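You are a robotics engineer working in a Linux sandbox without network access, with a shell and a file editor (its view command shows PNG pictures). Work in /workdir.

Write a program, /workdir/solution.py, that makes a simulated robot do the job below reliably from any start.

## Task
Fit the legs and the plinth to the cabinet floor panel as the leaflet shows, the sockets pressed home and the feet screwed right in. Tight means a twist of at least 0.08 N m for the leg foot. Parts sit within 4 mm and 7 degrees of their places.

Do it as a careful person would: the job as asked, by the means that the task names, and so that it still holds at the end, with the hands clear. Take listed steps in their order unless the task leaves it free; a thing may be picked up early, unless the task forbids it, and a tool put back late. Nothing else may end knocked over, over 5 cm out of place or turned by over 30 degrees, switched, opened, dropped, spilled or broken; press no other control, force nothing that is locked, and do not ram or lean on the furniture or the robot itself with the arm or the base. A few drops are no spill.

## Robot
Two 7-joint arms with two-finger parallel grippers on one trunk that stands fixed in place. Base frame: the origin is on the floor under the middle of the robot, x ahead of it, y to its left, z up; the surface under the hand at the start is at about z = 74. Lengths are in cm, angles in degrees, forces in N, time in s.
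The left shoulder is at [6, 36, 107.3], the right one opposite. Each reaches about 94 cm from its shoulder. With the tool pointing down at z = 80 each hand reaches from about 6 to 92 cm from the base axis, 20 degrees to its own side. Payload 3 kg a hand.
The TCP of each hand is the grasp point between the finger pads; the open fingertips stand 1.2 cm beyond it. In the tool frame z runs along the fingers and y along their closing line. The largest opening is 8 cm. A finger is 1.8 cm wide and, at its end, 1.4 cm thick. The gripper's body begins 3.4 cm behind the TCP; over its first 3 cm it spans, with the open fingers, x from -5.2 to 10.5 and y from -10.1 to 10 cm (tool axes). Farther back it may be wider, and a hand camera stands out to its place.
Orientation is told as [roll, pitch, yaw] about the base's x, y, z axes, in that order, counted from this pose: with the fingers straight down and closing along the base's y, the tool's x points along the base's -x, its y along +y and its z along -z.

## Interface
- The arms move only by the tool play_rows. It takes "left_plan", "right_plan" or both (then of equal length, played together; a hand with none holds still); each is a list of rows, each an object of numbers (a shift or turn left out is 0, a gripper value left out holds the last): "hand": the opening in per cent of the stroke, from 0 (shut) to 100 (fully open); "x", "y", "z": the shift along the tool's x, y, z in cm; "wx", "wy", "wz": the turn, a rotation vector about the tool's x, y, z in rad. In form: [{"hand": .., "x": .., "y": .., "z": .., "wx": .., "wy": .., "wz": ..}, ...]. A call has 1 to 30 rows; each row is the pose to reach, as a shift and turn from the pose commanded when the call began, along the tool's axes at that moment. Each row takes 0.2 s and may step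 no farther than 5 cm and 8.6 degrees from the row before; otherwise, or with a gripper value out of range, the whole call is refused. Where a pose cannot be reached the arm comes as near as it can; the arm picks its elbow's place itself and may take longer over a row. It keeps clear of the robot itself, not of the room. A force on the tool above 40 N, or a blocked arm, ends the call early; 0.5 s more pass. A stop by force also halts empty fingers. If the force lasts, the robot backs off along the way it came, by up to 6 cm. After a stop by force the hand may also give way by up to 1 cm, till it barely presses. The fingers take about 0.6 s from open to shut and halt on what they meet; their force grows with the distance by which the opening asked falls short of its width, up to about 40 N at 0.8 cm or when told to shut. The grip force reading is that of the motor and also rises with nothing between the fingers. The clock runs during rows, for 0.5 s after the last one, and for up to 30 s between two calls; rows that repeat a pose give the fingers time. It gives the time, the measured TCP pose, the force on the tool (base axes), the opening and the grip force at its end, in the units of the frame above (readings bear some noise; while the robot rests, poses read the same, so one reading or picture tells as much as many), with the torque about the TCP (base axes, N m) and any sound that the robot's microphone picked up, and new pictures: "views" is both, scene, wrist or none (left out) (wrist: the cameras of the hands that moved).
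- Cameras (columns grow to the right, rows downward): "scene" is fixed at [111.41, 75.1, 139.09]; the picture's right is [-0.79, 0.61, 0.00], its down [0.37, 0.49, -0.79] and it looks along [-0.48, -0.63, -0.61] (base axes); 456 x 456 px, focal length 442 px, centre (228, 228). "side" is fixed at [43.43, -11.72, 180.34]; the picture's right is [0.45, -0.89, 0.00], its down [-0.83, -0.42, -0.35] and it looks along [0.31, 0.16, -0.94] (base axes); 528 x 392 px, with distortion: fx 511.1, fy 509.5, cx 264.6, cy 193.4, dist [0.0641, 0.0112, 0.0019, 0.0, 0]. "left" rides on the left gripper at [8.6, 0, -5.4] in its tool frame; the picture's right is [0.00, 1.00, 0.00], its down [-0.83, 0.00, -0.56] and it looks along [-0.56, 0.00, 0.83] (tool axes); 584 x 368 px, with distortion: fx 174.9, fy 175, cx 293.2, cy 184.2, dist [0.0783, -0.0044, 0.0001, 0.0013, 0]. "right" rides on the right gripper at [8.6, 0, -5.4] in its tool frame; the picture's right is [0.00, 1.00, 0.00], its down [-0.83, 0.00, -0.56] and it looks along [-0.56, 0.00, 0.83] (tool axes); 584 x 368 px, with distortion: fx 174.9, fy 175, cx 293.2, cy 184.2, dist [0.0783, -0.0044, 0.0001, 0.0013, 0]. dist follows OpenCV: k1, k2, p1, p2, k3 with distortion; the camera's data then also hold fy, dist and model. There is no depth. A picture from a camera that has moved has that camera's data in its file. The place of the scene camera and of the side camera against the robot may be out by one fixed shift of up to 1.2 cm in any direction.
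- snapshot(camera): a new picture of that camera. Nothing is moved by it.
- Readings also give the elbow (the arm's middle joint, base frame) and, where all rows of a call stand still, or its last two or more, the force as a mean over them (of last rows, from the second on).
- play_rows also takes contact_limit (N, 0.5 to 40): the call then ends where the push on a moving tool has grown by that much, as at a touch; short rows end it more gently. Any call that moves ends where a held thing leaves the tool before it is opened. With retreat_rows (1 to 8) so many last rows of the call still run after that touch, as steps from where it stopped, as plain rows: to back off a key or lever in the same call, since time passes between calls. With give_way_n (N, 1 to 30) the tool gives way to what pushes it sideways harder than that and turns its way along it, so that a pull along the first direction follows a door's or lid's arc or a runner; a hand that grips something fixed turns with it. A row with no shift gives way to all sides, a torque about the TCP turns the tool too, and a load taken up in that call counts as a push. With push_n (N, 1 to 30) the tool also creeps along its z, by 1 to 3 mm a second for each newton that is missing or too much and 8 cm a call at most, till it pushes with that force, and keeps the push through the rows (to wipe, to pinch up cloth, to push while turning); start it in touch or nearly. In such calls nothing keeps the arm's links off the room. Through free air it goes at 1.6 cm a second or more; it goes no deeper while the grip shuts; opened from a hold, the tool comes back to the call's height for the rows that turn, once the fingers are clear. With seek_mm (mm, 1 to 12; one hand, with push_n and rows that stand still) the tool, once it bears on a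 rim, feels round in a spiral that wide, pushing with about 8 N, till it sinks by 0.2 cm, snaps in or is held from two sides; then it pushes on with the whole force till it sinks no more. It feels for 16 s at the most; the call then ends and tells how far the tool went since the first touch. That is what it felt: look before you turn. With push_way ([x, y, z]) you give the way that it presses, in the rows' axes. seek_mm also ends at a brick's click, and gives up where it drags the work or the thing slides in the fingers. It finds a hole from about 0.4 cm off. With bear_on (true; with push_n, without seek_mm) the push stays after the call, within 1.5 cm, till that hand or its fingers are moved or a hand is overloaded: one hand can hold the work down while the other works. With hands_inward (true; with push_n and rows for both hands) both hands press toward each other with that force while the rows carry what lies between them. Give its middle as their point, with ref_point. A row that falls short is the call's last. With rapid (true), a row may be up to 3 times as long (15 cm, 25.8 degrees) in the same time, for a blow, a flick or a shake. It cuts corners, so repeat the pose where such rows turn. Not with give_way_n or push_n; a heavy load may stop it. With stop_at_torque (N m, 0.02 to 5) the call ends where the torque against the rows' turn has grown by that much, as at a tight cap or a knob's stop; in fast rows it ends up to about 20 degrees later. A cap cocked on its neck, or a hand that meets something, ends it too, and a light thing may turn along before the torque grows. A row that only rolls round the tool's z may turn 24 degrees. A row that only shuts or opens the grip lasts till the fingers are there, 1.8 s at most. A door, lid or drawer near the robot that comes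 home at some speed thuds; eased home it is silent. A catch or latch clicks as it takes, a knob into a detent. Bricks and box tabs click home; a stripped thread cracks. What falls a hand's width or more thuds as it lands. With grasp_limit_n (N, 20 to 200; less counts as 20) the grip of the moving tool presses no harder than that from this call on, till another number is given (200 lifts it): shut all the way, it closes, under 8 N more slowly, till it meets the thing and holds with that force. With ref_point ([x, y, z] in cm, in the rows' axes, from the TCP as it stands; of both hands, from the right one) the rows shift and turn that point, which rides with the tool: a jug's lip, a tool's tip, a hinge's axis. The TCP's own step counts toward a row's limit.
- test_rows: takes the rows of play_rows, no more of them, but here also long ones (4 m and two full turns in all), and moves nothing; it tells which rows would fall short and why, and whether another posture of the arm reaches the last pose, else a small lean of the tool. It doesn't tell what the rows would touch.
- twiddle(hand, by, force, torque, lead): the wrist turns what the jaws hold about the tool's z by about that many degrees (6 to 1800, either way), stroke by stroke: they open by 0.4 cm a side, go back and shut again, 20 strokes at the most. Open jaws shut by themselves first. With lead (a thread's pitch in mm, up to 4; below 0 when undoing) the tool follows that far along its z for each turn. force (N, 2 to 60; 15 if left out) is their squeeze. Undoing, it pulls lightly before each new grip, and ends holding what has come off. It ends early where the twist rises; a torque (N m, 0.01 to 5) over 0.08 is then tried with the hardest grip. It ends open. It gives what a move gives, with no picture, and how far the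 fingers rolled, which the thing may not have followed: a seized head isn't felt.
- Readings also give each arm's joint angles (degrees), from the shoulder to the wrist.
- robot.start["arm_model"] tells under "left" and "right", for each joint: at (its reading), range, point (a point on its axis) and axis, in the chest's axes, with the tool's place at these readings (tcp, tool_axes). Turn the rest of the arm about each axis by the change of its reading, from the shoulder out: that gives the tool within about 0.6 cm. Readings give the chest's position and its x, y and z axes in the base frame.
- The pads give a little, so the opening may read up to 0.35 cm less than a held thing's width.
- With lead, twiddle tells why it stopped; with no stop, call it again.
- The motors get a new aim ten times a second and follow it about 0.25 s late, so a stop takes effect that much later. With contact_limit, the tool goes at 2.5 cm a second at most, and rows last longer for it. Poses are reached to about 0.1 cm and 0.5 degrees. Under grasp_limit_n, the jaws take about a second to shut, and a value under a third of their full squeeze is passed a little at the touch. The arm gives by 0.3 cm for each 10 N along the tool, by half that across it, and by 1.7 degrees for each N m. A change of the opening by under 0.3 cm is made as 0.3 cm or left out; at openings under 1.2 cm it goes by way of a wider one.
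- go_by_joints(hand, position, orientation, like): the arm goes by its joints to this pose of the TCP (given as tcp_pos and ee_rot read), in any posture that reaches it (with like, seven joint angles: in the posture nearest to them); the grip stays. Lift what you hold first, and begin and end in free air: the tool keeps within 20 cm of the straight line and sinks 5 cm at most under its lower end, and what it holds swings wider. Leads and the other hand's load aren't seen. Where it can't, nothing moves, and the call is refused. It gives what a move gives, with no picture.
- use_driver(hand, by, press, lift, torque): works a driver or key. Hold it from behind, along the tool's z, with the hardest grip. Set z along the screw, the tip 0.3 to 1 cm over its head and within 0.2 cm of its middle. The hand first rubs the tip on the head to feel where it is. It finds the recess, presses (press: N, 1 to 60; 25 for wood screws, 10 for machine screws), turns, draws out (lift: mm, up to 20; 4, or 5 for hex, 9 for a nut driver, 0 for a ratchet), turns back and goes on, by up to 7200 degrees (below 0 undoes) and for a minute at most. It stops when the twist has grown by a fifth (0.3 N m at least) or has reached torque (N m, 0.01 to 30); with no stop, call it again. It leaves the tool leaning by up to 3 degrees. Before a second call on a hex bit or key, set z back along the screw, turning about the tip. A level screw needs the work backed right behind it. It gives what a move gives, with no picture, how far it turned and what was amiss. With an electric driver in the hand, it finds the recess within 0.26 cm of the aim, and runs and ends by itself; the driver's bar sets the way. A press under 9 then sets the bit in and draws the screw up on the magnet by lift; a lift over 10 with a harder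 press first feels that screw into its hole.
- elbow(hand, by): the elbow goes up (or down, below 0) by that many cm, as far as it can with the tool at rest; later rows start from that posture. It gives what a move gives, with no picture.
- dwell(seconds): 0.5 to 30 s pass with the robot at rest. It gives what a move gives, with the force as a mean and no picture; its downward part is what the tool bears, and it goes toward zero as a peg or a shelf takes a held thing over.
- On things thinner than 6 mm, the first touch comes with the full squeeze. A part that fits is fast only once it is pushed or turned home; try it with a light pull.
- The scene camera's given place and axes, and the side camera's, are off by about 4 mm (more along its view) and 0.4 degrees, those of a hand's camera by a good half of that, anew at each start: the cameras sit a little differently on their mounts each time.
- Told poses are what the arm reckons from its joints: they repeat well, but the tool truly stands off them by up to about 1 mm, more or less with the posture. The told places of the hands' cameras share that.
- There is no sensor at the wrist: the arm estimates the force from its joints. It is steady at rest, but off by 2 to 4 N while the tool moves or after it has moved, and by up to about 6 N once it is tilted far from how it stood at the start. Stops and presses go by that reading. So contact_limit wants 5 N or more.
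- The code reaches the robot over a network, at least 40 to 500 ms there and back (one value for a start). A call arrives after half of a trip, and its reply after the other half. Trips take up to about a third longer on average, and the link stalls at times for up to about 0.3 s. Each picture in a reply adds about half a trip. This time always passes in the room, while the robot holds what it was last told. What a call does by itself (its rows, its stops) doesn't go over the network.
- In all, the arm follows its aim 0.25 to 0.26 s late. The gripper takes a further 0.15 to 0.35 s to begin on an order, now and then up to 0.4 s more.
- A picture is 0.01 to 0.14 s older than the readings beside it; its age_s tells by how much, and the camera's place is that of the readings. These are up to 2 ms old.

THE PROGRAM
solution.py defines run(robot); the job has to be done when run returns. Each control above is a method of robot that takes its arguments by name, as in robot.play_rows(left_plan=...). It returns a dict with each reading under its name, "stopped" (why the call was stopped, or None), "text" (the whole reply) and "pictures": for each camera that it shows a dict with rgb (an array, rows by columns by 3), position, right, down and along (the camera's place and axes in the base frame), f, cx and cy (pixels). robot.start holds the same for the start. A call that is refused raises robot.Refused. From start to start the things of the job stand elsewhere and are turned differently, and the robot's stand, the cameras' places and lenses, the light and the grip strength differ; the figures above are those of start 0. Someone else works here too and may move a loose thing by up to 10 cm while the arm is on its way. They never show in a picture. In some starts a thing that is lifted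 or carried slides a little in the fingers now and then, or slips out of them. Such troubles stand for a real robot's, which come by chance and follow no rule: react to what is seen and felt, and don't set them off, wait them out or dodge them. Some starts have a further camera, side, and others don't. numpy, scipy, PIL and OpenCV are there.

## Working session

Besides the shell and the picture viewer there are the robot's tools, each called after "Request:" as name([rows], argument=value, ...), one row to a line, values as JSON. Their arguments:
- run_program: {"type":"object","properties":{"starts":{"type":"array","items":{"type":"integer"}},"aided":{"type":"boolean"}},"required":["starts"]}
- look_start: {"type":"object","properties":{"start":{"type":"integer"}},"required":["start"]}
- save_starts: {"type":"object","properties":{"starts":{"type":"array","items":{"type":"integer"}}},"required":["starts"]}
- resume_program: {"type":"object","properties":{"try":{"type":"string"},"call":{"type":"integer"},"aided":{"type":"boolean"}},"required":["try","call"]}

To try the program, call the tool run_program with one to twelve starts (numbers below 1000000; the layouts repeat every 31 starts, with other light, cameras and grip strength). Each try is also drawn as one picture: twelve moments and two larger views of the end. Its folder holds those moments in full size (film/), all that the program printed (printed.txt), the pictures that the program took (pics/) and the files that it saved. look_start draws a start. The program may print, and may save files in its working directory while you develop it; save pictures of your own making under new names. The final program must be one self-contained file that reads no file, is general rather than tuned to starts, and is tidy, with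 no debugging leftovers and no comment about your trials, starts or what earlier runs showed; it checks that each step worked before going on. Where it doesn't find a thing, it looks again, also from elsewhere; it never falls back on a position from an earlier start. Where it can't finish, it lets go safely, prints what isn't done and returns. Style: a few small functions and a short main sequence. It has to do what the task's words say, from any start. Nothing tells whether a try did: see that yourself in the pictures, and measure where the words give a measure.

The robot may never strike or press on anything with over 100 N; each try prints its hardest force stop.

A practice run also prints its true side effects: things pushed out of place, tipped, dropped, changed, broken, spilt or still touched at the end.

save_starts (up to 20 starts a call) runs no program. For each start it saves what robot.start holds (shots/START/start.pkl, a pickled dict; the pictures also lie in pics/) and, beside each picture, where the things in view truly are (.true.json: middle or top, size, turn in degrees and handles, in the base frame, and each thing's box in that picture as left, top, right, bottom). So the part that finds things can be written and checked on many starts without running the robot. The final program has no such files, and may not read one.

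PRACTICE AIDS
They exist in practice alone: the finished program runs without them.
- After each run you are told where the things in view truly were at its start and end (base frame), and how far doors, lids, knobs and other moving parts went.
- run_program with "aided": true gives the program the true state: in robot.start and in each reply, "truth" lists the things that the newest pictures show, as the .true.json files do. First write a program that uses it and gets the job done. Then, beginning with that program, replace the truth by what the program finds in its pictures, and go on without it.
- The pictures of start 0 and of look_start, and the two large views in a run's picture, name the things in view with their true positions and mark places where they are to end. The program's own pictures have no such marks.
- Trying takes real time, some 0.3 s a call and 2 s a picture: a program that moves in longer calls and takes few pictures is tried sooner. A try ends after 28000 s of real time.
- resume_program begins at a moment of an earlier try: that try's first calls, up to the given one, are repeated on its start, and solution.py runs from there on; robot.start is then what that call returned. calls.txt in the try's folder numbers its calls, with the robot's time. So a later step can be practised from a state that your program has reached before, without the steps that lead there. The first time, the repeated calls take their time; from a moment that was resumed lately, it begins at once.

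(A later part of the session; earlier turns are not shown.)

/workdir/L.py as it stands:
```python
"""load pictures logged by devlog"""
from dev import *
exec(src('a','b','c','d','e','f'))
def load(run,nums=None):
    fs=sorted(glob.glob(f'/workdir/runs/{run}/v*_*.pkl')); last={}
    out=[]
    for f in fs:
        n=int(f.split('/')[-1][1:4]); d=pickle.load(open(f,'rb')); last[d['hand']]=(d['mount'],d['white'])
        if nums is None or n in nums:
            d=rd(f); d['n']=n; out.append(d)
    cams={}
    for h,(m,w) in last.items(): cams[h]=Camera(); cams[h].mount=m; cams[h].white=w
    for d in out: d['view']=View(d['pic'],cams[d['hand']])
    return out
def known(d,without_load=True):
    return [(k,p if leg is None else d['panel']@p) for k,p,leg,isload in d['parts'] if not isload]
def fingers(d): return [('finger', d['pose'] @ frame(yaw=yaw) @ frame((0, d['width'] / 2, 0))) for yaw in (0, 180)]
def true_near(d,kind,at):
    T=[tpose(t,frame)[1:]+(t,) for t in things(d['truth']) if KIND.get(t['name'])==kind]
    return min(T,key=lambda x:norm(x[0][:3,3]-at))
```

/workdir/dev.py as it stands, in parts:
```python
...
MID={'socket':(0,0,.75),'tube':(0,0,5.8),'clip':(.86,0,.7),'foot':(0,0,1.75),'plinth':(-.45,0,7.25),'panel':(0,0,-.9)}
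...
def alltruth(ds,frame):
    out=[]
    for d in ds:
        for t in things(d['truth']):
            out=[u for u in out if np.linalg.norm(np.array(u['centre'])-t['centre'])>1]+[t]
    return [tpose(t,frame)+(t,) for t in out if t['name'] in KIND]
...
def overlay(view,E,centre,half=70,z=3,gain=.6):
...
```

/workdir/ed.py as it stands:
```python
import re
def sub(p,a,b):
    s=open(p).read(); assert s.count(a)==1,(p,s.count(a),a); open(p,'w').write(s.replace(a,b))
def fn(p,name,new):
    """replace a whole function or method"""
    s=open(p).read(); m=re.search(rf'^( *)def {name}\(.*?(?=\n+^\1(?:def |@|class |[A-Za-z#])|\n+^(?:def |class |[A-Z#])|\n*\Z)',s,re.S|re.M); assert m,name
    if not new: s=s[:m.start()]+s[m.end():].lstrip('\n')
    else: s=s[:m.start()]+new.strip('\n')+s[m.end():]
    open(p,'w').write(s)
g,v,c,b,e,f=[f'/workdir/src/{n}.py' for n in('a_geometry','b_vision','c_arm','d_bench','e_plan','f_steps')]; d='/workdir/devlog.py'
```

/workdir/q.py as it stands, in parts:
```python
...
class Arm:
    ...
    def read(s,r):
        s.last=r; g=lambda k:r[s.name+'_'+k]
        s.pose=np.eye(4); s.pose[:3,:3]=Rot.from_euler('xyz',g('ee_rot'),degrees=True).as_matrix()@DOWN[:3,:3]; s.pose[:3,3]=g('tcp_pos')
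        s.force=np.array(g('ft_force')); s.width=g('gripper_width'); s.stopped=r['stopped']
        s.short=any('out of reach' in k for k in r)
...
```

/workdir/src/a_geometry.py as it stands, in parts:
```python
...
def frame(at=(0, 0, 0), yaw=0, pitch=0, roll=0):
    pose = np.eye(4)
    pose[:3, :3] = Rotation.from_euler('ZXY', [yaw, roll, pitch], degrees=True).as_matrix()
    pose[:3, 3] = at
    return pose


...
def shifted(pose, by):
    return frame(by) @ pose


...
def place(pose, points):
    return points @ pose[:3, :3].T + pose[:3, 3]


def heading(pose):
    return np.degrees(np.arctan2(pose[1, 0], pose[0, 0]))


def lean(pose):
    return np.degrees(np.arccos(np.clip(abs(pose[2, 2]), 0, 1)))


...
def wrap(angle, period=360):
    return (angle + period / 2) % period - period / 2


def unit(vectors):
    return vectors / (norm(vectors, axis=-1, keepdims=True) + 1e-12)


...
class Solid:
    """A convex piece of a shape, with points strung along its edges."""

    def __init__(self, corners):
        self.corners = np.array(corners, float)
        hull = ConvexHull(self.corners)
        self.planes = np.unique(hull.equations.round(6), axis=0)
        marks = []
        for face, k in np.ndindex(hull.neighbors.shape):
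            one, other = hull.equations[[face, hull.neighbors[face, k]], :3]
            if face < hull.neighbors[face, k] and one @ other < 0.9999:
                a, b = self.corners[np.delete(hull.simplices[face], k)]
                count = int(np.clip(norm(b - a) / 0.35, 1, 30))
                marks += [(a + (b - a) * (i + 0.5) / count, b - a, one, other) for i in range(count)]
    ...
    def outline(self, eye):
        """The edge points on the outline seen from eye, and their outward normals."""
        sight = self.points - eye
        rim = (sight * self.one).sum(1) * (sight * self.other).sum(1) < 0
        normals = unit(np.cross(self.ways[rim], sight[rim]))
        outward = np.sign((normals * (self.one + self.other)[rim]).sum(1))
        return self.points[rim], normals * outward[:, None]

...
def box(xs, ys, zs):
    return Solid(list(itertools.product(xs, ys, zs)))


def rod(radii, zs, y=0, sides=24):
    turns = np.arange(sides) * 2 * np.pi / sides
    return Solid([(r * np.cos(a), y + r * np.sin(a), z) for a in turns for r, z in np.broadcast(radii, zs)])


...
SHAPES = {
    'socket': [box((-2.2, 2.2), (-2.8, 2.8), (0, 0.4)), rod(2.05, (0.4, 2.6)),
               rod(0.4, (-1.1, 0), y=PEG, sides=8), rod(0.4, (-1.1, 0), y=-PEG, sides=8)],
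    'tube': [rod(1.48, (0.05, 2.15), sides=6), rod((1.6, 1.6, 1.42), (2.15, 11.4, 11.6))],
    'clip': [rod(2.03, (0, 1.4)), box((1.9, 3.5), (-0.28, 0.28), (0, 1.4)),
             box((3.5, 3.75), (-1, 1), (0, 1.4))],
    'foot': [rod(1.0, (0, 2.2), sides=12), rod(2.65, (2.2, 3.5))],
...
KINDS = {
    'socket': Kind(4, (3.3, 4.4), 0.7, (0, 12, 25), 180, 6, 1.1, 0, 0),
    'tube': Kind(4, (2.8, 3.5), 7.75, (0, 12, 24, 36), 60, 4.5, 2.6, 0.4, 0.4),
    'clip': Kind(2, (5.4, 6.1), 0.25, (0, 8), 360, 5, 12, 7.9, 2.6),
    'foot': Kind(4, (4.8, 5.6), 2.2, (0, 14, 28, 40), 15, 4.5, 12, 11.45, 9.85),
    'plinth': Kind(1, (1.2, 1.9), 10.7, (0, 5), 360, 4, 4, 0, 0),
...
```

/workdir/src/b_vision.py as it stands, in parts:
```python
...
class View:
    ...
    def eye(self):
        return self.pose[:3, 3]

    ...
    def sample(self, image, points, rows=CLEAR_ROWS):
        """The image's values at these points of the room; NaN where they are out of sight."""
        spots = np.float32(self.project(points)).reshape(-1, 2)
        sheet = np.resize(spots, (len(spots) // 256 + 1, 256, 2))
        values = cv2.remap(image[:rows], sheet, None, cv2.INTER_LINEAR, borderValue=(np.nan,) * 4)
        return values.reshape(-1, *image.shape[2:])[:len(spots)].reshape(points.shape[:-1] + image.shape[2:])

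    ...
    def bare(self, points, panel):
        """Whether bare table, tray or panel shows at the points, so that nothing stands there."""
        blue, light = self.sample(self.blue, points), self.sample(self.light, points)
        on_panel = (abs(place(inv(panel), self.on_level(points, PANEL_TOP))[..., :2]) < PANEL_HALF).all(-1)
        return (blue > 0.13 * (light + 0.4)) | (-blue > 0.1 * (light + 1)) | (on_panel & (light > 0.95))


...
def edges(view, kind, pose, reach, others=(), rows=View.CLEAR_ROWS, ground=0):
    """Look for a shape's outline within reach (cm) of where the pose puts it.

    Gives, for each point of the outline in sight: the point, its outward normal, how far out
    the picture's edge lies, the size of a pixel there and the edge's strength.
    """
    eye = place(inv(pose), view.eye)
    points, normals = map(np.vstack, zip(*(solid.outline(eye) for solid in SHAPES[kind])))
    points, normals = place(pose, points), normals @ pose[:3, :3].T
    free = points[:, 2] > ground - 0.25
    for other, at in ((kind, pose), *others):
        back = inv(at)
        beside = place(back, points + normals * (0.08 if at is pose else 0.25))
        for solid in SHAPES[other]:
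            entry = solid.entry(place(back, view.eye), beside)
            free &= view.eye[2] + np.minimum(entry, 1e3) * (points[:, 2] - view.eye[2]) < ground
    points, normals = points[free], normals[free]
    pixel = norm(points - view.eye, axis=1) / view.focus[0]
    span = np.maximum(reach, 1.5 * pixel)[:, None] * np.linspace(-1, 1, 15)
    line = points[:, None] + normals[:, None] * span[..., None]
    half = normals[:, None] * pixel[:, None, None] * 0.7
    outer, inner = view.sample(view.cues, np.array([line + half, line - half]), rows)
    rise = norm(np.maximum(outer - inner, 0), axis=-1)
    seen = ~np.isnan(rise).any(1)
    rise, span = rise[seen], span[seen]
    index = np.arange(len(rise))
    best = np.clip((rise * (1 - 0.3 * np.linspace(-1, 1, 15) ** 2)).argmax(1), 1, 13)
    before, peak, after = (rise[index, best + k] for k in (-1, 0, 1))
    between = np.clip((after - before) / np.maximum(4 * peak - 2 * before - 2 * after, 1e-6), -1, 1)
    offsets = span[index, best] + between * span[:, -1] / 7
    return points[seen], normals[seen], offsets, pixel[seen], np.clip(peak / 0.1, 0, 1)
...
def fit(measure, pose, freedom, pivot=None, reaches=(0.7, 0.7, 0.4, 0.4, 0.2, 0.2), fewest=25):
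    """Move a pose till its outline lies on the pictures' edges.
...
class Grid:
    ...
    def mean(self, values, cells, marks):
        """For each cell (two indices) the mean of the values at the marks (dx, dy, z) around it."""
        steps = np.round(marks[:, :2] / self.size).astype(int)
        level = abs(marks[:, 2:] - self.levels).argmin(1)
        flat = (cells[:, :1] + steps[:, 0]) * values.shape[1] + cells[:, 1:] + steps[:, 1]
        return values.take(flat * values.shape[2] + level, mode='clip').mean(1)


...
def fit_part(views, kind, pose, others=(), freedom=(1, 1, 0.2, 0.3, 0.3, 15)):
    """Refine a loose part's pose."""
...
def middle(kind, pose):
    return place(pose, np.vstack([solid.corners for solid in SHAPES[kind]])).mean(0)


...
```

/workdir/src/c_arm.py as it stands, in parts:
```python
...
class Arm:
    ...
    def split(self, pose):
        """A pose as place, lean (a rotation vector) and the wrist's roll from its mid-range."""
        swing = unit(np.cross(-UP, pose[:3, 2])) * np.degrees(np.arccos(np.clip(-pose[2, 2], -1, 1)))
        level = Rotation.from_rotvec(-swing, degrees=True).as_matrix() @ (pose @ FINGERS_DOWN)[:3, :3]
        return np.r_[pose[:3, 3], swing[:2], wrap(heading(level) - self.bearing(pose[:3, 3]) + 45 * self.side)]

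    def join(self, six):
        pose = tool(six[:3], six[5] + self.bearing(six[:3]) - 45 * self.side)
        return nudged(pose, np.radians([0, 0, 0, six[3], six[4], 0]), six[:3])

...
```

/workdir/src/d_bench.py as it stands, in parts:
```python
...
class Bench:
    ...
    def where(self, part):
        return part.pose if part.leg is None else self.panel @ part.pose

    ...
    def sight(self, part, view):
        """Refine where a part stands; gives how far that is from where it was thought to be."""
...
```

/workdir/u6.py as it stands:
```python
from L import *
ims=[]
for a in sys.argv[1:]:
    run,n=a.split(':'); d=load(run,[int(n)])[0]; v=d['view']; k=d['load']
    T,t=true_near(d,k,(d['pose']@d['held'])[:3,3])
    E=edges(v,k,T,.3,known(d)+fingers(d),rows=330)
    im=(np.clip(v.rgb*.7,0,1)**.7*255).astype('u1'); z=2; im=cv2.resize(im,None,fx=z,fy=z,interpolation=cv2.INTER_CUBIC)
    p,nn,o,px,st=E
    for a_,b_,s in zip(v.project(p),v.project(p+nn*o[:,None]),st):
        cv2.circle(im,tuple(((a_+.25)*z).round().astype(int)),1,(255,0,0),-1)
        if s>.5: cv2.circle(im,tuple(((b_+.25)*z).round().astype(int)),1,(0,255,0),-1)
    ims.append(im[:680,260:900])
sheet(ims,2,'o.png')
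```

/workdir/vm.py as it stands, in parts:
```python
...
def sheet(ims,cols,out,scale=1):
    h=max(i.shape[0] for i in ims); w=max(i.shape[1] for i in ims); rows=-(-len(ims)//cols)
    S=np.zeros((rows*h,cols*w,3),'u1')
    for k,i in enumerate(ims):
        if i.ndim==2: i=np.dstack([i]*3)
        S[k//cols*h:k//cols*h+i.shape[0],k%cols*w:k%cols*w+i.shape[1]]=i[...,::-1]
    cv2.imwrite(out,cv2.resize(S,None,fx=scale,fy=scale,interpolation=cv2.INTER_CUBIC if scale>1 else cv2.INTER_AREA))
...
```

View /workdir/o.png

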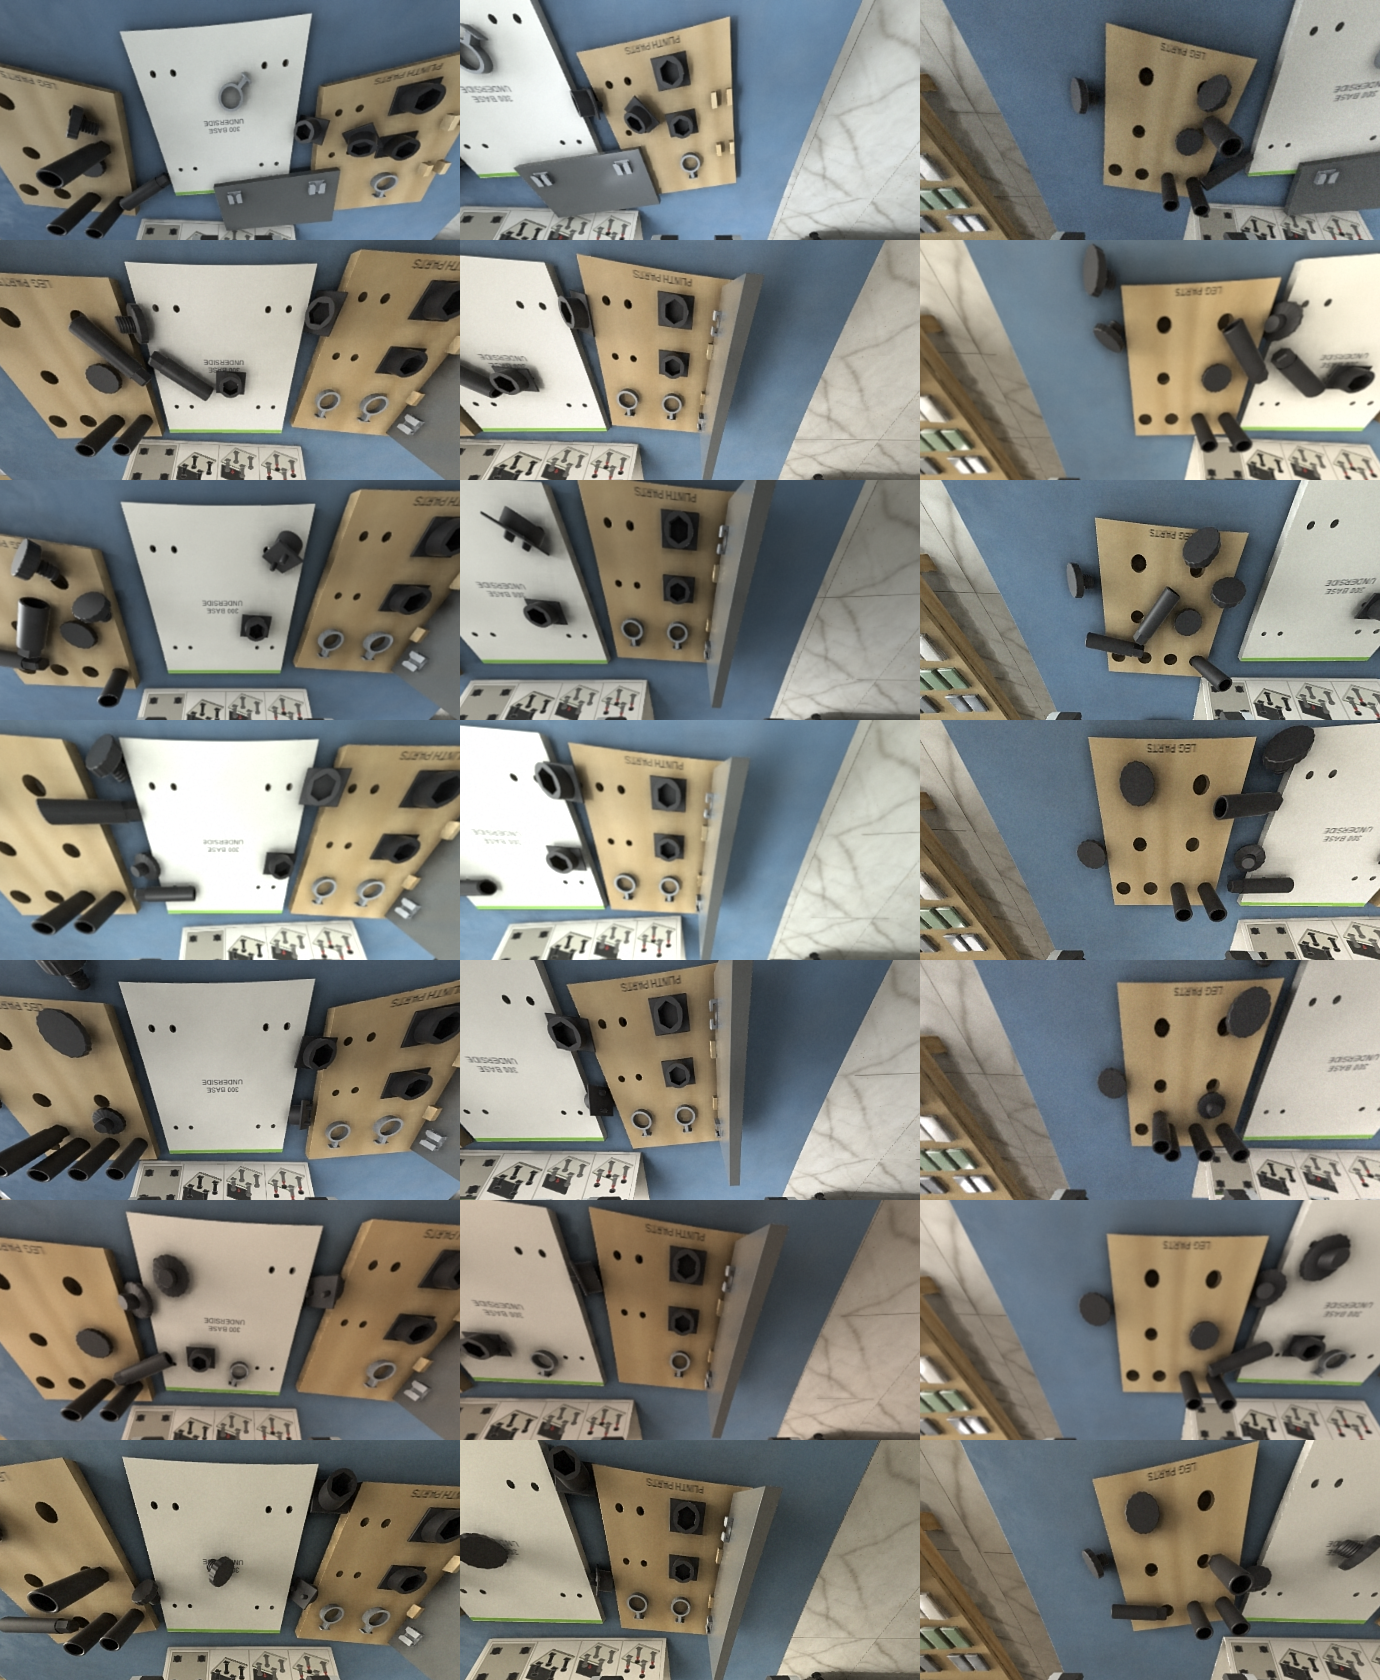

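```bash
cd /workdir && cat > p1.py <<'E'
from L import *
runs=[r.split('/')[-1] for r in sorted(glob.glob('runs/02[12]_*'))]
for run in runs:
    ds=load(run,range(1,18)); TT=alltruth(ds,frame); P=[T for k,T,t in TT if k=='plinth'][0]
    pts=place(P,np.array([(0,y,z) for y in np.linspace(-12,12,25) for z in (2.1,3.6,6.1,8.8,12.6)]))
    S=[T for k,T,t in TT if k=='socket']; C=[T for k,T,t in TT if k=='clip']
    tray=np.array([(S[i][:3,3]+C[j][:3,3])/2 for i in range(4) for j in range(2)]); tray[:,2]=76.4
    r=np.array([d['view'].sample(-d['view'].blue/(d['view'].light+1),pts) for d in ds]); r2=np.array([d['view'].sample(-d['view'].blue/(d['view'].light+.3),pts) for d in ds])
    t=np.array([d['view'].sample(-d['view'].blue/(d['view'].light+.3),tray) for d in ds[9:13]])
    bare=np.array([d['view'].bare(pts,ds[-1]['panel']) for d in ds])
    print(run,'carved',(bare.sum(0)>0).mean(),(bare.sum(0)>1).mean(),'tan',np.percentile(np.nanmax(r2,0),[50,80,95]),'tray',np.nanpercentile(t,[30,50]),flush=True)
E
python3 p1.py
```

```text
021_start10 carved 0.0 0.0 tan [0.05 0.1  0.12] tray [0.01 0.3 ]
021_start12 carved 0.344 0.176 tan [0.11 0.16 0.18] tray [0.01 0.28]
021_start13 carved 0.448 0.072 tan [0.13 0.19 0.2 ] tray [0.28 0.31]
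021_start14 carved 0.384 0.272 tan [0.14 0.17 0.18] tray [0.08 0.29]
021_start16 carved 0.488 0.0 tan [0.13 0.17 0.19] tray [0.02 0.29]
021_start17 carved 0.408 0.24 tan [0.13 0.17 0.18] tray [0.01 0.29]
021_start19 carved 0.456 0.056 tan [0.13 0.17 0.18] tray [0.27 0.3 ]
021_start2 carved 0.0 0.0 tan [0.07 0.1  0.12] tray [0.03 0.31]
021_start3 carved 0.0 0.0 tan [0.04 0.08 0.1 ] tray [0.03 0.31]
021_start5 carved 0.008 0.0 tan [0.05 0.09 0.11] tray [0.14 0.29]
021_start7 carved 0.192 0.032 tan [0.08 0.13 0.15] tray [0.25 0.29]
021_start9 carved 0.064 0.0 tan [0.09 0.11 0.13] tray [0.   0.29]
022_start1012 carved 0.0 0.0 tan [0.07 0.09 0.1 ] tray [0.21 0.29]
022_start1013 carved 0.312 0.024 tan [0.11 0.14 0.15] tray [0.25 0.28]
022_start1014 carved 0.296 0.2 tan [0.1  0.17 0.18] tray [0.02 0.28]
022_start1015 carved 0.0 0.0 tan [0.05 0.08 0.1 ] tray [0.03 0.3 ]
022_start1016 carved 0.192 0.0 tan [0.08 0.12 0.13] tray [0.19 0.29]
022_start1018 carved 0.12 0.016 tan [0.09 0.12 0.13] tray [0.17 0.28]
022_start1019 carved 0.296 0.096 tan [0.12 0.16 0.17] tray [0.03 0.3 ]
022_start1020 carved 0.096 0.0 tan [0.11 0.14 0.15] tray [0.15 0.29]
022_start1021 carved 0.064 0.0 tan [0.09 0.11 0.13] tray [0.07 0.3 ]
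022_start1022 carved 0.024 0.0 tan [0.09 0.12 0.14] tray [0.06 0.29]
```

```bash
cd /workdir && python3 - <<'E'
from ed import *
sub(g,'''    """A convex piece of a shape, with points strung along its edges."""

    def __init__(self, corners):
        self.corners = np.array(corners, float)
''','''    """A convex piece of a shape, with points strung along its edges; a rim is only a line on the shape."""

    def __init__(self, corners, rim=False):
        self.corners, self.rim = np.array(corners, float), rim
''')
sub(g,'''        rim = (sight * self.one).sum(1) * (sight * self.other).sum(1) < 0
        normals = unit(np.cross(self.ways[rim], sight[rim]))
        outward = np.sign((normals * (self.one + self.other)[rim]).sum(1))
        return self.points[rim], normals * outward[:, None]''','''        chosen = (sight * self.one).sum(1) * (sight * self.other).sum(1) < 0
        normals = unit(np.cross(self.ways[chosen], sight[chosen]))
        outward = np.sign((normals * (self.one + self.other)[chosen]).sum(1))
        return self.points[chosen], normals * outward[:, None], np.full(len(normals), self.rim)''')
sub(g,'''"""The edge points on the outline seen from eye, and their outward normals."""''','''"""The edge points on the outline seen from eye, their outward normals, and whether they are a rim's."""''')
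sub(g,'''def rod(radii, zs, y=0, sides=24):''','''def rod(radii, zs, y=0, sides=24, rim=False):''')
sub(g,'''for r, z in np.broadcast(radii, zs)])''','''for r, z in np.broadcast(radii, zs)], rim)''')
sub(g,'''    'clip': [rod(2.03, (0, 1.4)), box((1.9, 3.5), (-0.28, 0.28), (0, 1.4)),
             box((3.5, 3.75), (-1, 1), (0, 1.4))],''','''    'clip': [rod(2.03, (0, 1.4)), box((1.9, 3.5), (-0.28, 0.28), (0, 1.4)), box((3.5, 3.75), (-1, 1), (0, 1.4)),
             rod(1.66, (1.39, 1.4), sides=32, rim=True), rod(2.03, (1.39, 1.4), rim=True)],''')
sub(v,"(-blue > 0.1 * (light + 1))","(-blue > 0.21 * (light + 0.3))")
sub(v,'''    points, normals = map(np.vstack, zip(*(solid.outline(eye) for solid in SHAPES[kind])))''','''    points, normals, rims = map(np.concatenate, zip(*(solid.outline(eye) for solid in SHAPES[kind])))''')
sub(v,'''        for solid in SHAPES[other]:
            entry = solid.entry(place(back, view.eye), beside)
            free &= view.eye[2] + np.minimum(entry, 1e3) * (points[:, 2] - view.eye[2]) < ground
    points, normals = points[free], normals[free]''','''        for solid in SHAPES[other]:
            entry = solid.entry(place(back, view.eye), beside)
            clear = view.eye[2] + np.minimum(entry, 1e3) * (points[:, 2] - view.eye[2]) < ground
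            free &= clear | rims & (at is pose or entry > 1)
    points, normals, rims = points[free], normals[free], rims[free]''')
sub(v,'''    rise = norm(np.maximum(outer - inner, 0), axis=-1)''','''    rise = norm(np.where(rims[:, None, None] | (outer > inner), outer - inner, 0 * outer * inner), axis=-1)''')
E
cat > c1.py <<'E'
"""clip sighting and in-hand accuracy over saved runs"""
from L import *
def truthpose(d,k,at):
    T,t=true_near(d,k,at); return T,t
for run in sys.argv[1:]:
    prev=None
    for d in load(run):
        v=d['view']
        if d['tag']=='approach' and d['width']>7:
            cl=[(k,p) for k,p,leg,l in d['parts'] if k=='clip' and leg is None]
            if not cl: continue
            k,p=min(cl,key=lambda x:norm(x[1][:2,3]-d['pose'][:2,3])); T,t=truthpose(d,k,p[:3,3])
            if norm(p[:2,3]-d['pose'][:2,3])>4: continue
            res=[]
            for sh in ((0,0),(.35,.35),(-.35,-.35),(0,.6)):
                q,qq=fit_part([v],k,shifted(T,(*sh,0)),[x for x in known(d) if norm(x[1][:2,3]-p[:2,3])>1],(1,1,.02,.1,.1,8))
                res.append(f"{(q-T)[:2,3]} y{wrap(heading(q)-heading(T)):.1f} q{qq:.2f}")
            print(run[4:],d['n'],' | '.join(res))
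E
python3 c1.py 021_start12 021_start7 021_start14
```

```text
start12 61 [-0.09  0.22] y-1.4 q0.89 | [0.12 0.58] y0.4 q0.49 | [-0.1  0.1] y-0.1 q0.89 | [-0.07  0.63] y2.5 q0.63
start12 62 [-0.04  0.19] y-0.4 q0.89 | [0.12 0.58] y3.5 q0.44 | [-0.04  0.16] y-0.3 q0.89 | [-0.07  0.59] y3.2 q0.52
start12 67 [-0.1   0.16] y-0.1 q0.92 | [-0.04  0.2 ] y0.2 q0.86 | [-0.22 -0.18] y1.5 q0.51 | [-0.12  0.48] y-3.3 q0.57
start12 68 [-0.12  0.22] y-0.4 q0.86 | [-0.11  0.23] y-0.5 q0.87 | [-0.15  0.16] y-0.4 q0.86 | [-0.12  0.24] y-0.3 q0.86
start7 61 [-0.08  0.09] y-0.6 q0.93 | [0.17 0.4 ] y2.9 q0.54 | [-0.09  0.05] y-0.6 q0.95 | [-0.04  0.49] y1.8 q0.64
start7 62 [-0.1   0.08] y0.3 q0.90 | [0.15 0.38] y3.8 q0.46 | [-0.1   0.06] y0.0 q0.92 | [-0.04  0.44] y2.5 q0.47
start7 65 [0.01 0.06] y-0.1 q0.91 | [0.17 0.3 ] y-4.0 q0.45 | [-0.01  0.02] y-0.2 q0.87 | [0.  0.4] y-4.0 q0.51
start7 66 [0.04 0.13] y-0.7 q0.80 | [0.06 0.14] y-0.7 q0.78 | [0.02 0.11] y-0.9 q0.82 | [0.03 0.18] y-1.5 q0.70
start14 61 [0.13 0.06] y-0.7 q0.92 | [0.16 0.48] y2.2 q0.59 | [0.11 0.03] y-0.5 q0.91 | [0.05 0.49] y2.2 q0.68
start14 62 [0.13 0.01] y0.4 q0.95 | [0.16 0.38] y2.5 q0.45 | [0.11 0.01] y-0.4 q0.92 | [0.09 0.41] y2.7 q0.53
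start14 65 [0.06 0.  ] y-0.3 q0.93 | [0.08 0.05] y-0.4 q0.88 | [ 0.02 -0.02] y-0.7 q0.92 | [0.02 0.37] y-3.6 q0.55
start14 66 [0.06 0.01] y-0.5 q0.89 | [0.07 0.02] y-0.6 q0.88 | [0.05 0.01] y-0.5 q0.88 | [0.05 0.06] y-1.3 q0.79
```

```bash
cd /workdir && cat > c2.py <<'E'
"""in-hand fits with different freedom"""
from L import *
import collections
R=collections.defaultdict(list); rng=np.random.default_rng(0)
for run in sys.argv[1:]:
    for d in load(run):
        if d['tag']!='line_up' or not d['load']: continue
        v=d['view']; kind=d['load']; before=d['pose']@d['held']
        if before[2,3]>75.8+KINDS[kind].entry+KINDS[kind].hover+2.5: continue
        try: T,t=true_near(d,kind,before[:3,3])
        except ValueError: continue
        if norm((T-before)[:3,3])>2: continue
        others=known(d)+fingers(d)
        jaws=frame(d['pose'][:3,3],heading(d['pose']@frame(yaw=90))-90)
        def measure(at,reach): return [edges(v,kind,at,reach,others,rows=330)]
        base=fit(measure,before,(0.06,0.03,0.3,0.1,0.7,0.2),jaws,(.4,.3,.2,.2),fewest=12)
        for name,fr,pert in (('tight',(0.06,0.03,0.3,0.1,0.7,0.2),0),('wide',(.2,.03,.3,.5,4,1),0),('wide+',(.2,.03,.3,.5,4,1),1)):
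            p0=before
            if pert: p0=jaws@frame(rng.normal(size=3)*(.15,0,.15),pitch=rng.normal()*4)@inv(jaws)@before
            tries=[fit(measure,jaws@frame((x,0,0),pitch=a)@inv(jaws)@p0,fr,jaws,(.4,.3,.2,.2),fewest=12) for x,a in ([(0,0)] if name=='tight' else [(0,0),(.3,0),(-.3,0),(0,5),(0,-5)])]
            p,q=max(tries,key=lambda x:x[1])
            e=place(inv(jaws),place(p,np.array(MID[kind],float)))-place(inv(jaws),np.array(t['centre']))
            R[kind,name].append([*e,lean(p)-t['tilt'],q])
            if kind=='clip' and run.endswith('12'): print(d['n'],name,e,round(lean(p),1),t['tilt'],round(q,2))
for k in sorted(R):
    a=np.array(R[k]); print(k,len(a),'rms',np.sqrt((a[:,:4]**2).mean(0)),'max',abs(a[:,:4]).max(0),'q',a[:,4].min().round(2),a[:,4].mean().round(2))
E
python3 c2.py 021_start12 021_start7 021_start14 021_start5 021_start9 021_start17
```

```text
63 tight [-0.57  0.03 -0.03] 0.2 0 0.36
63 wide [-0.15  0.04 -0.03] 0.9 0 0.66
63 wide+ [-0.18  0.04 -0.02] 1.3 0 0.68
64 tight [-0.59 -0.02  0.03] 0.1 9 0.33
64 wide [-0.27 -0.02  0.02] 5.5 9 0.48
64 wide+ [-0.41 -0.02  0.13] 8.3 9 0.47
65 tight [-0.65  0.04 -0.01] 0.4 11 0.29
65 wide [-0.7   0.03  0.03] 7.5 11 0.35
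65 wide+ [-0.57  0.03  0.14] 8.6 11 0.43
69 tight [ 0.24  0.02 -0.11] 0.2 0 0.71
69 wide [ 0.06  0.02 -0.04] 2.1 0 0.74
69 wide+ [ 0.16  0.02 -0.04] 1.4 0 0.62
70 tight [0.21 0.05 0.02] 0.4 0 0.7
70 wide [0.24 0.05 0.01] 0.3 0 0.71
70 wide+ [0.22 0.05 0.02] 0.4 0 0.72
71 tight [ 0.2   0.05 -0.11] 0.2 3 0.61
71 wide [ 0.19  0.05 -0.08] 2.0 3 0.69
71 wide+ [ 0.21  0.05 -0.13] 1.1 3 0.66
('clip', 'tight') 14 rms [0.34 0.03 0.06 3.78] max [ 0.65  0.05  0.12 10.59] q 0.28 0.54
('clip', 'wide') 14 rms [0.24 0.03 0.04 1.7 ] max [0.7  0.05 0.08 3.52] q 0.35 0.63
('clip', 'wide+') 14 rms [0.29 0.03 0.16 4.2 ] max [0.57 0.05 0.46 8.91] q 0.41 0.58
('foot', 'tight') 13 rms [0.1  0.06 0.09 1.62] max [0.15 0.14 0.17 3.94] q 0.45 0.77
('foot', 'wide') 13 rms [0.1  0.06 0.08 1.48] max [0.19 0.14 0.19 3.04] q 0.35 0.85
('foot', 'wide+') 13 rms [0.12 0.06 0.08 1.97] max [0.27 0.14 0.17 4.16] q 0.4 0.81
('plinth', 'tight') 3 rms [0.15 0.03 0.38 0.32] max [0.24 0.04 0.66 0.4 ] q 0.0 0.25
('plinth', 'wide') 3 rms [0.28 0.03 0.4  3.07] max [0.38 0.05 0.7  5.26] q 0.5 0.53
('plinth', 'wide+') 3 rms [0.82 0.03 0.65 5.45] max [1.23 0.05 1.12 9.38] q 0.05 0.32
('socket', 'tight') 24 rms [0.13 0.05 0.1  0.38] max [0.29 0.1  0.23 0.8 ] q 0.51 0.8
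('socket', 'wide') 24 rms [0.2  0.05 0.14 2.16] max [0.35 0.11 0.26 5.91] q 0.67 0.9
('socket', 'wide+') 24 rms [0.23 0.05 0.13 2.96] max [0.53 0.11 0.24 7.83] q 0.61 0.88
('tube', 'tight') 25 rms [0.21 0.06 0.1  0.46] max [0.42 0.12 0.27 0.84] q 0.5 0.87
('tube', 'wide') 25 rms [0.14 0.05 0.09 1.12] max [0.26 0.09 0.29 2.66] q 0.79 0.94
('tube', 'wide+') 25 rms [0.21 0.06 0.14 1.97] max [0.62 0.12 0.39 7.81] q 0.33 0.9
```

```bash
cd /workdir && cat > c3.py <<'E'
from L import *
ims=[]
for a in sys.argv[1:]:
    run,n=a.split(':'); d=load(run,[int(n)])[0]; v=d['view']; kind=d['load']; before=d['pose']@d['held']
    T,t=true_near(d,kind,before[:3,3]); others=known(d)+fingers(d)
    jaws=frame(d['pose'][:3,3],heading(d['pose']@frame(yaw=90))-90)
    def measure(at,reach): return [edges(v,kind,at,reach,others,rows=330)]
    p,q=fit(measure,T,(.2,.03,.3,.5,4,1),jaws,(.4,.3,.2,.2),fewest=12)
    print(a,q,(p-T)[:3,3],lean(p))
    ims.append(overlay(v,measure(p,.2),middle(kind,p),half=75,z=3))
sheet(ims,3,'o.png')
E
python3 c3.py 021_start12:63 021_start12:69 021_start7:63 021_start7:67 021_start14:63 021_start5:64
```

```text
021_start12:63 0.6627907 [ 0.01  0.02 -0.11] 0.43990173026898305
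021_start12:69 0.743581 [-0.02  0.04  0.02] 0.8259712786128582
021_start7:63 0.63529414 [-0.04  0.08  0.04] 0.28509348937908724
021_start7:67 0.647068 [ 0.01 -0.07  0.07] 0.5260730465613038
021_start14:63 0.7364769 [ 0.02 -0.04  0.03] 0.0704877493213839
021_start5:64 0.7586207 [0.02 0.09 0.04] 0.32993829540714065
```

View /workdir/o.png

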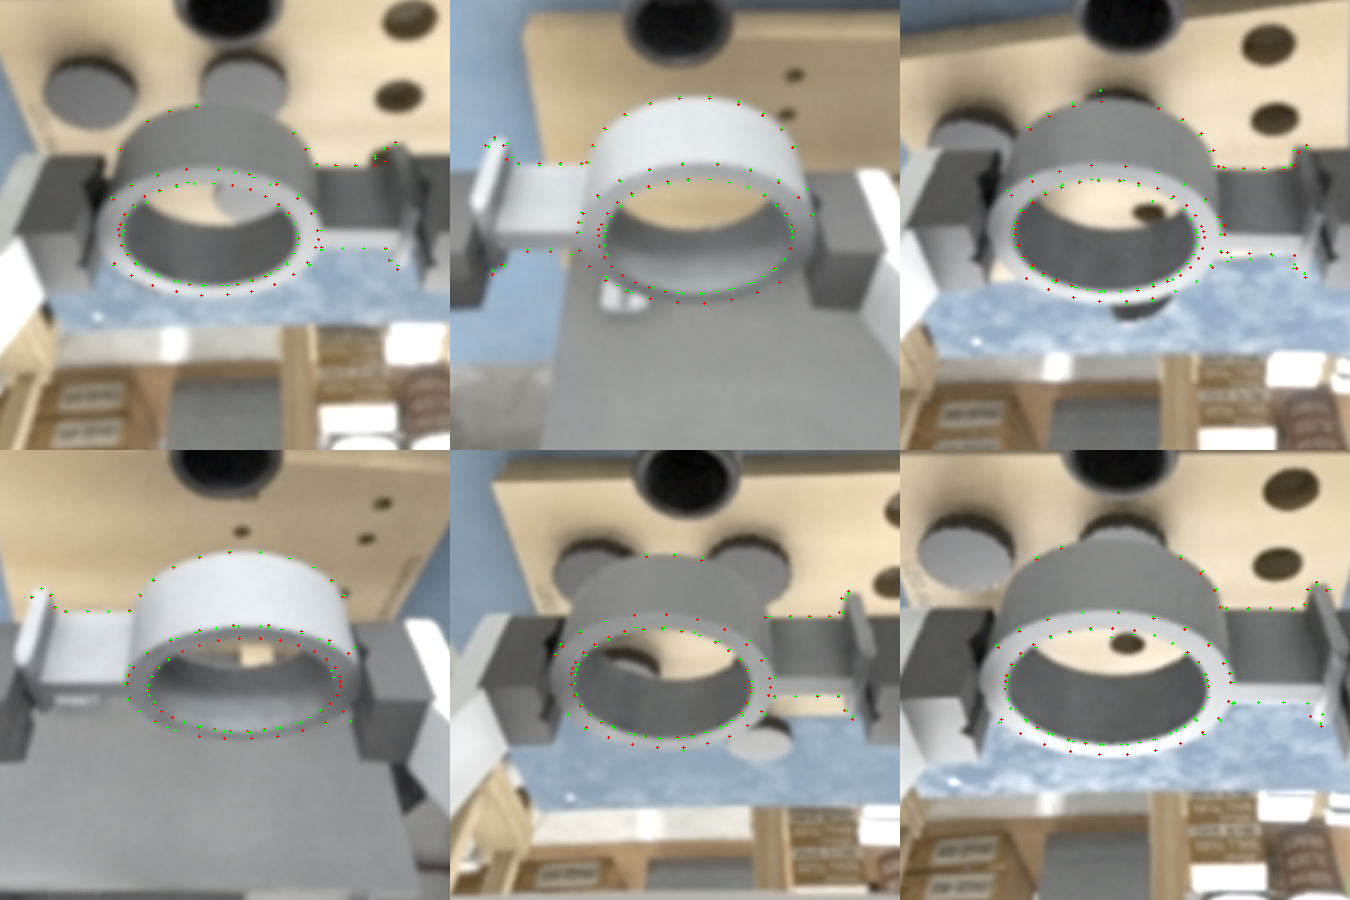

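```bash
cd /workdir && python3 - <<'E'
s=open('c2.py').read()
a=s.index("        for name,fr,pert in"); b=s.index("            e=place(inv(jaws)")
s=s[:a]+'''        for name,fr,pert,rs in (('lat',(0.1,0.03,0.2,0.1,0.7,0.2),0,(.2,.15,.1)),('lat3',(0.1,0.03,0.2,0.1,0.7,0.2),0,(.3,.2,.15,.15)),('lat+',(0.1,0.03,0.2,0.1,0.7,0.2),1,(.2,.15,.1))):
            p0=before
            if pert: p0=jaws@frame(rng.normal(size=3)*(.15,0,0)+(0,0,rng.random()*.8))@inv(jaws)@before
            tries=[fit(measure,jaws@frame((x,0,-z))@inv(jaws)@p0,fr,jaws,rs,fewest=12) for x in (0,.25,-.25) for z in np.arange(0,2.5,.3)]
            p,q=max(tries,key=lambda f:f[1]-.05*(p0-f[0])[2,3]-.3*norm((p0-f[0])[:2,3]))
'''+s[b:]
open('c2.py','w').write(s)
E
python3 c2.py 021_start12 021_start7 021_start14 021_start5 021_start9 021_start17
```

```text
63 lat [-0.3   0.03  0.03] 0.1 0 0.79
63 lat3 [-0.27  0.03  0.04] 0.3 0 0.75
63 lat+ [-0.33  0.03  0.13] 0.2 0 0.83
64 lat [-0.59 -0.02  0.02] 0.1 9 0.49
64 lat3 [-0.59 -0.02  0.03] 0.1 9 0.41
64 lat+ [-0.95 -0.02  0.25] 0.2 9 0.56
65 lat [-0.4   0.03 -0.14] 0.4 11 0.48
65 lat3 [-0.4   0.03 -0.13] 0.4 11 0.37
65 lat+ [-0.84  0.04  0.13] 0.4 11 0.53
69 lat [ 0.25  0.01 -0.14] 0.2 0 0.79
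69 lat3 [ 0.24  0.01 -0.12] 0.2 0 0.75
69 lat+ [ 0.26  0.01 -0.09] 0.2 0 0.76
70 lat [0.22 0.05 0.  ] 0.3 0 0.83
70 lat3 [0.22 0.05 0.01] 0.4 0 0.75
70 lat+ [ 0.46  0.04 -0.15] 0.2 0 0.74
71 lat [ 0.2   0.04 -0.12] 0.1 3 0.72
71 lat3 [ 0.19  0.05 -0.11] 0.2 3 0.7
71 lat+ [ 0.18  0.04 -0.07] 0.2 3 0.67
('clip', 'lat') 14 rms [0.28 0.03 0.07 3.78] max [ 0.59  0.05  0.14 10.59] q 0.45 0.73
('clip', 'lat+') 14 rms [0.41 0.02 0.14 3.78] max [ 0.95  0.04  0.25 10.57] q 0.53 0.75
('clip', 'lat3') 14 rms [0.27 0.03 0.07 3.78] max [ 0.59  0.05  0.13 10.58] q 0.36 0.67
('foot', 'lat') 13 rms [0.17 0.07 0.11 1.62] max [0.34 0.14 0.17 3.98] q 0.45 0.8
('foot', 'lat+') 13 rms [0.18 0.07 0.11 1.62] max [0.31 0.14 0.23 3.99] q 0.45 0.79
('foot', 'lat3') 13 rms [0.13 0.07 0.1  1.62] max [0.27 0.14 0.16 3.96] q 0.45 0.79
('plinth', 'lat') 3 rms [0.07 0.03 0.77 0.27] max [0.09 0.05 1.33 0.3 ] q 0.12 0.35
('plinth', 'lat+') 3 rms [0.32 0.03 0.88 0.24] max [0.54 0.05 1.52 0.3 ] q 0.09 0.35
('plinth', 'lat3') 3 rms [0.07 0.03 1.28 0.29] max [0.09 0.05 2.22 0.31] q 0.11 0.34
('socket', 'lat') 24 rms [0.15 0.04 0.1  0.37] max [0.31 0.1  0.27 0.8 ] q 0.56 0.85
('socket', 'lat+') 24 rms [0.2  0.04 0.16 0.38] max [0.42 0.1  0.42 0.8 ] q 0.49 0.85
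('socket', 'lat3') 24 rms [0.16 0.05 0.13 0.39] max [0.31 0.11 0.33 0.79] q 0.49 0.85
('tube', 'lat') 25 rms [0.21 0.06 0.11 0.47] max [0.39 0.12 0.3  0.83] q 0.54 0.86
('tube', 'lat+') 25 rms [0.19 0.06 0.22 0.46] max [0.57 0.12 0.53 0.91] q 0.5 0.87
('tube', 'lat3') 25 rms [0.19 0.06 0.09 0.47] max [0.39 0.12 0.26 0.83] q 0.52 0.84
```

```bash
cd /workdir && grep -h "check_load.*plinth" -A9 runs/021_start{5,9,14}/log.txt | cut -c1-170; for s in 5 9 14; do grep -h "check_load.*plinth" runs/021_start$s/log.txt | awk -v s=$s '{print "021_start" s ":" substr($4,2)}'; done | xargs python3 u6.py
```

```text
1347s #402 check_load v96 plinth q0.50 w1.6 err[ 0.01  0.08 -0.12] yaw0.0 lean0.4/0
1347s #402 follow_panel v96 q0.96 err[-0.08  0.19  0.  ] yaw0.2 lean0.0/0
1354s #405 sink h-0.07 off[-0.01  0.02]
1355s #406 sink h-0.07 off[0.01 0.02]
1357s #408     grip {} [80.93, 13.59, 87.61] F [0.7, -1.2, 0.7] w 3.0  
1359s #410 follow_panel v97 q1.00 err[-0.03  0.17  0.  ] yaw0.2 lean0.0/0
1359s #410 sits v97 plinth q0.77 d[ 0.    0.   -0.06] -0.2 err[ 0.03  0.11 -0.11] yaw0.0 lean0.0/0
1359s #410 inspect plinth 0 plinth[80.6 13.5 83.1]y-93t0
1359s #410 assemble done
1361s #411     grip {} [80.96, 13.65, 92.55] F [1.1, -0.5, -1.4] w 4.4  
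--
1650s #455 check_load v114 plinth q0.25 w1.61 err[-0.04 -0.23 -0.07] yaw-0.5 lean0.0/0
1650s #455 follow_panel v114 q0.96 err[0.18 0.17 0.  ] yaw-0.6 lean0.0/0
1658s #458 sink h-0.09 off[-0.01 -0.05]
1659s #459 sink h-0.09 off[-0.01 -0.03]
1662s #460     grip {} [79.54, 6.92, 87.69] F [-1.4, 0.0, -0.7] w 3.0  
1664s #462 follow_panel v115 q0.99 err[0.17 0.15 0.  ] yaw-0.7 lean0.0/0
1664s #462 sits v115 plinth q0.94 d[ 0.03 -0.   -0.08] -0.9 err[ 0.04 -0.2  -0.03] yaw-0.6 lean0.1/0
1664s #462 inspect plinth 0 plinth[79.1  7.2 83. ]y-95t0
1664s #462 assemble done
1667s #463     grip {} [79.55, 6.97, 92.54] F [-0.7, 1.8, -0.7] w 4.39  
--
1386s #400 check_load v95 plinth q0.12 w1.61 err[ 0.04 -0.07 -1.02] yaw0.2 lean0.3/0
1386s #400 follow_panel v95 q0.99 err[-0.01  0.06  0.01] yaw-0.6 lean0.0/0
1393s #403 sink h-0.15 off[-0.03 -0.08]
1394s #404 sink h-0.19 off[-0.01 -0.04]
1395s #405     grip {} [78.89, 7.66, 87.92] F [0.8, -0.7, 1.1] w 3.0  
1397s #407 follow_panel v96 q1.00 err[0.01 0.03 0.01] yaw-0.6 lean0.0/0
1397s #407 sits v96 plinth q0.95 d[ 0.07 -0.   -0.04] -0.2 err[ 0.06 -0.1   0.01] yaw-0.8 lean0.2/0
1397s #407 inspect plinth 0 plinth[78.5  7.8 83. ]y-92t0
1397s #407 assemble done
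1399s #408     grip {} [78.85, 7.71, 92.85] F [0.1, -1.9, 0.9] w 4.39  
```

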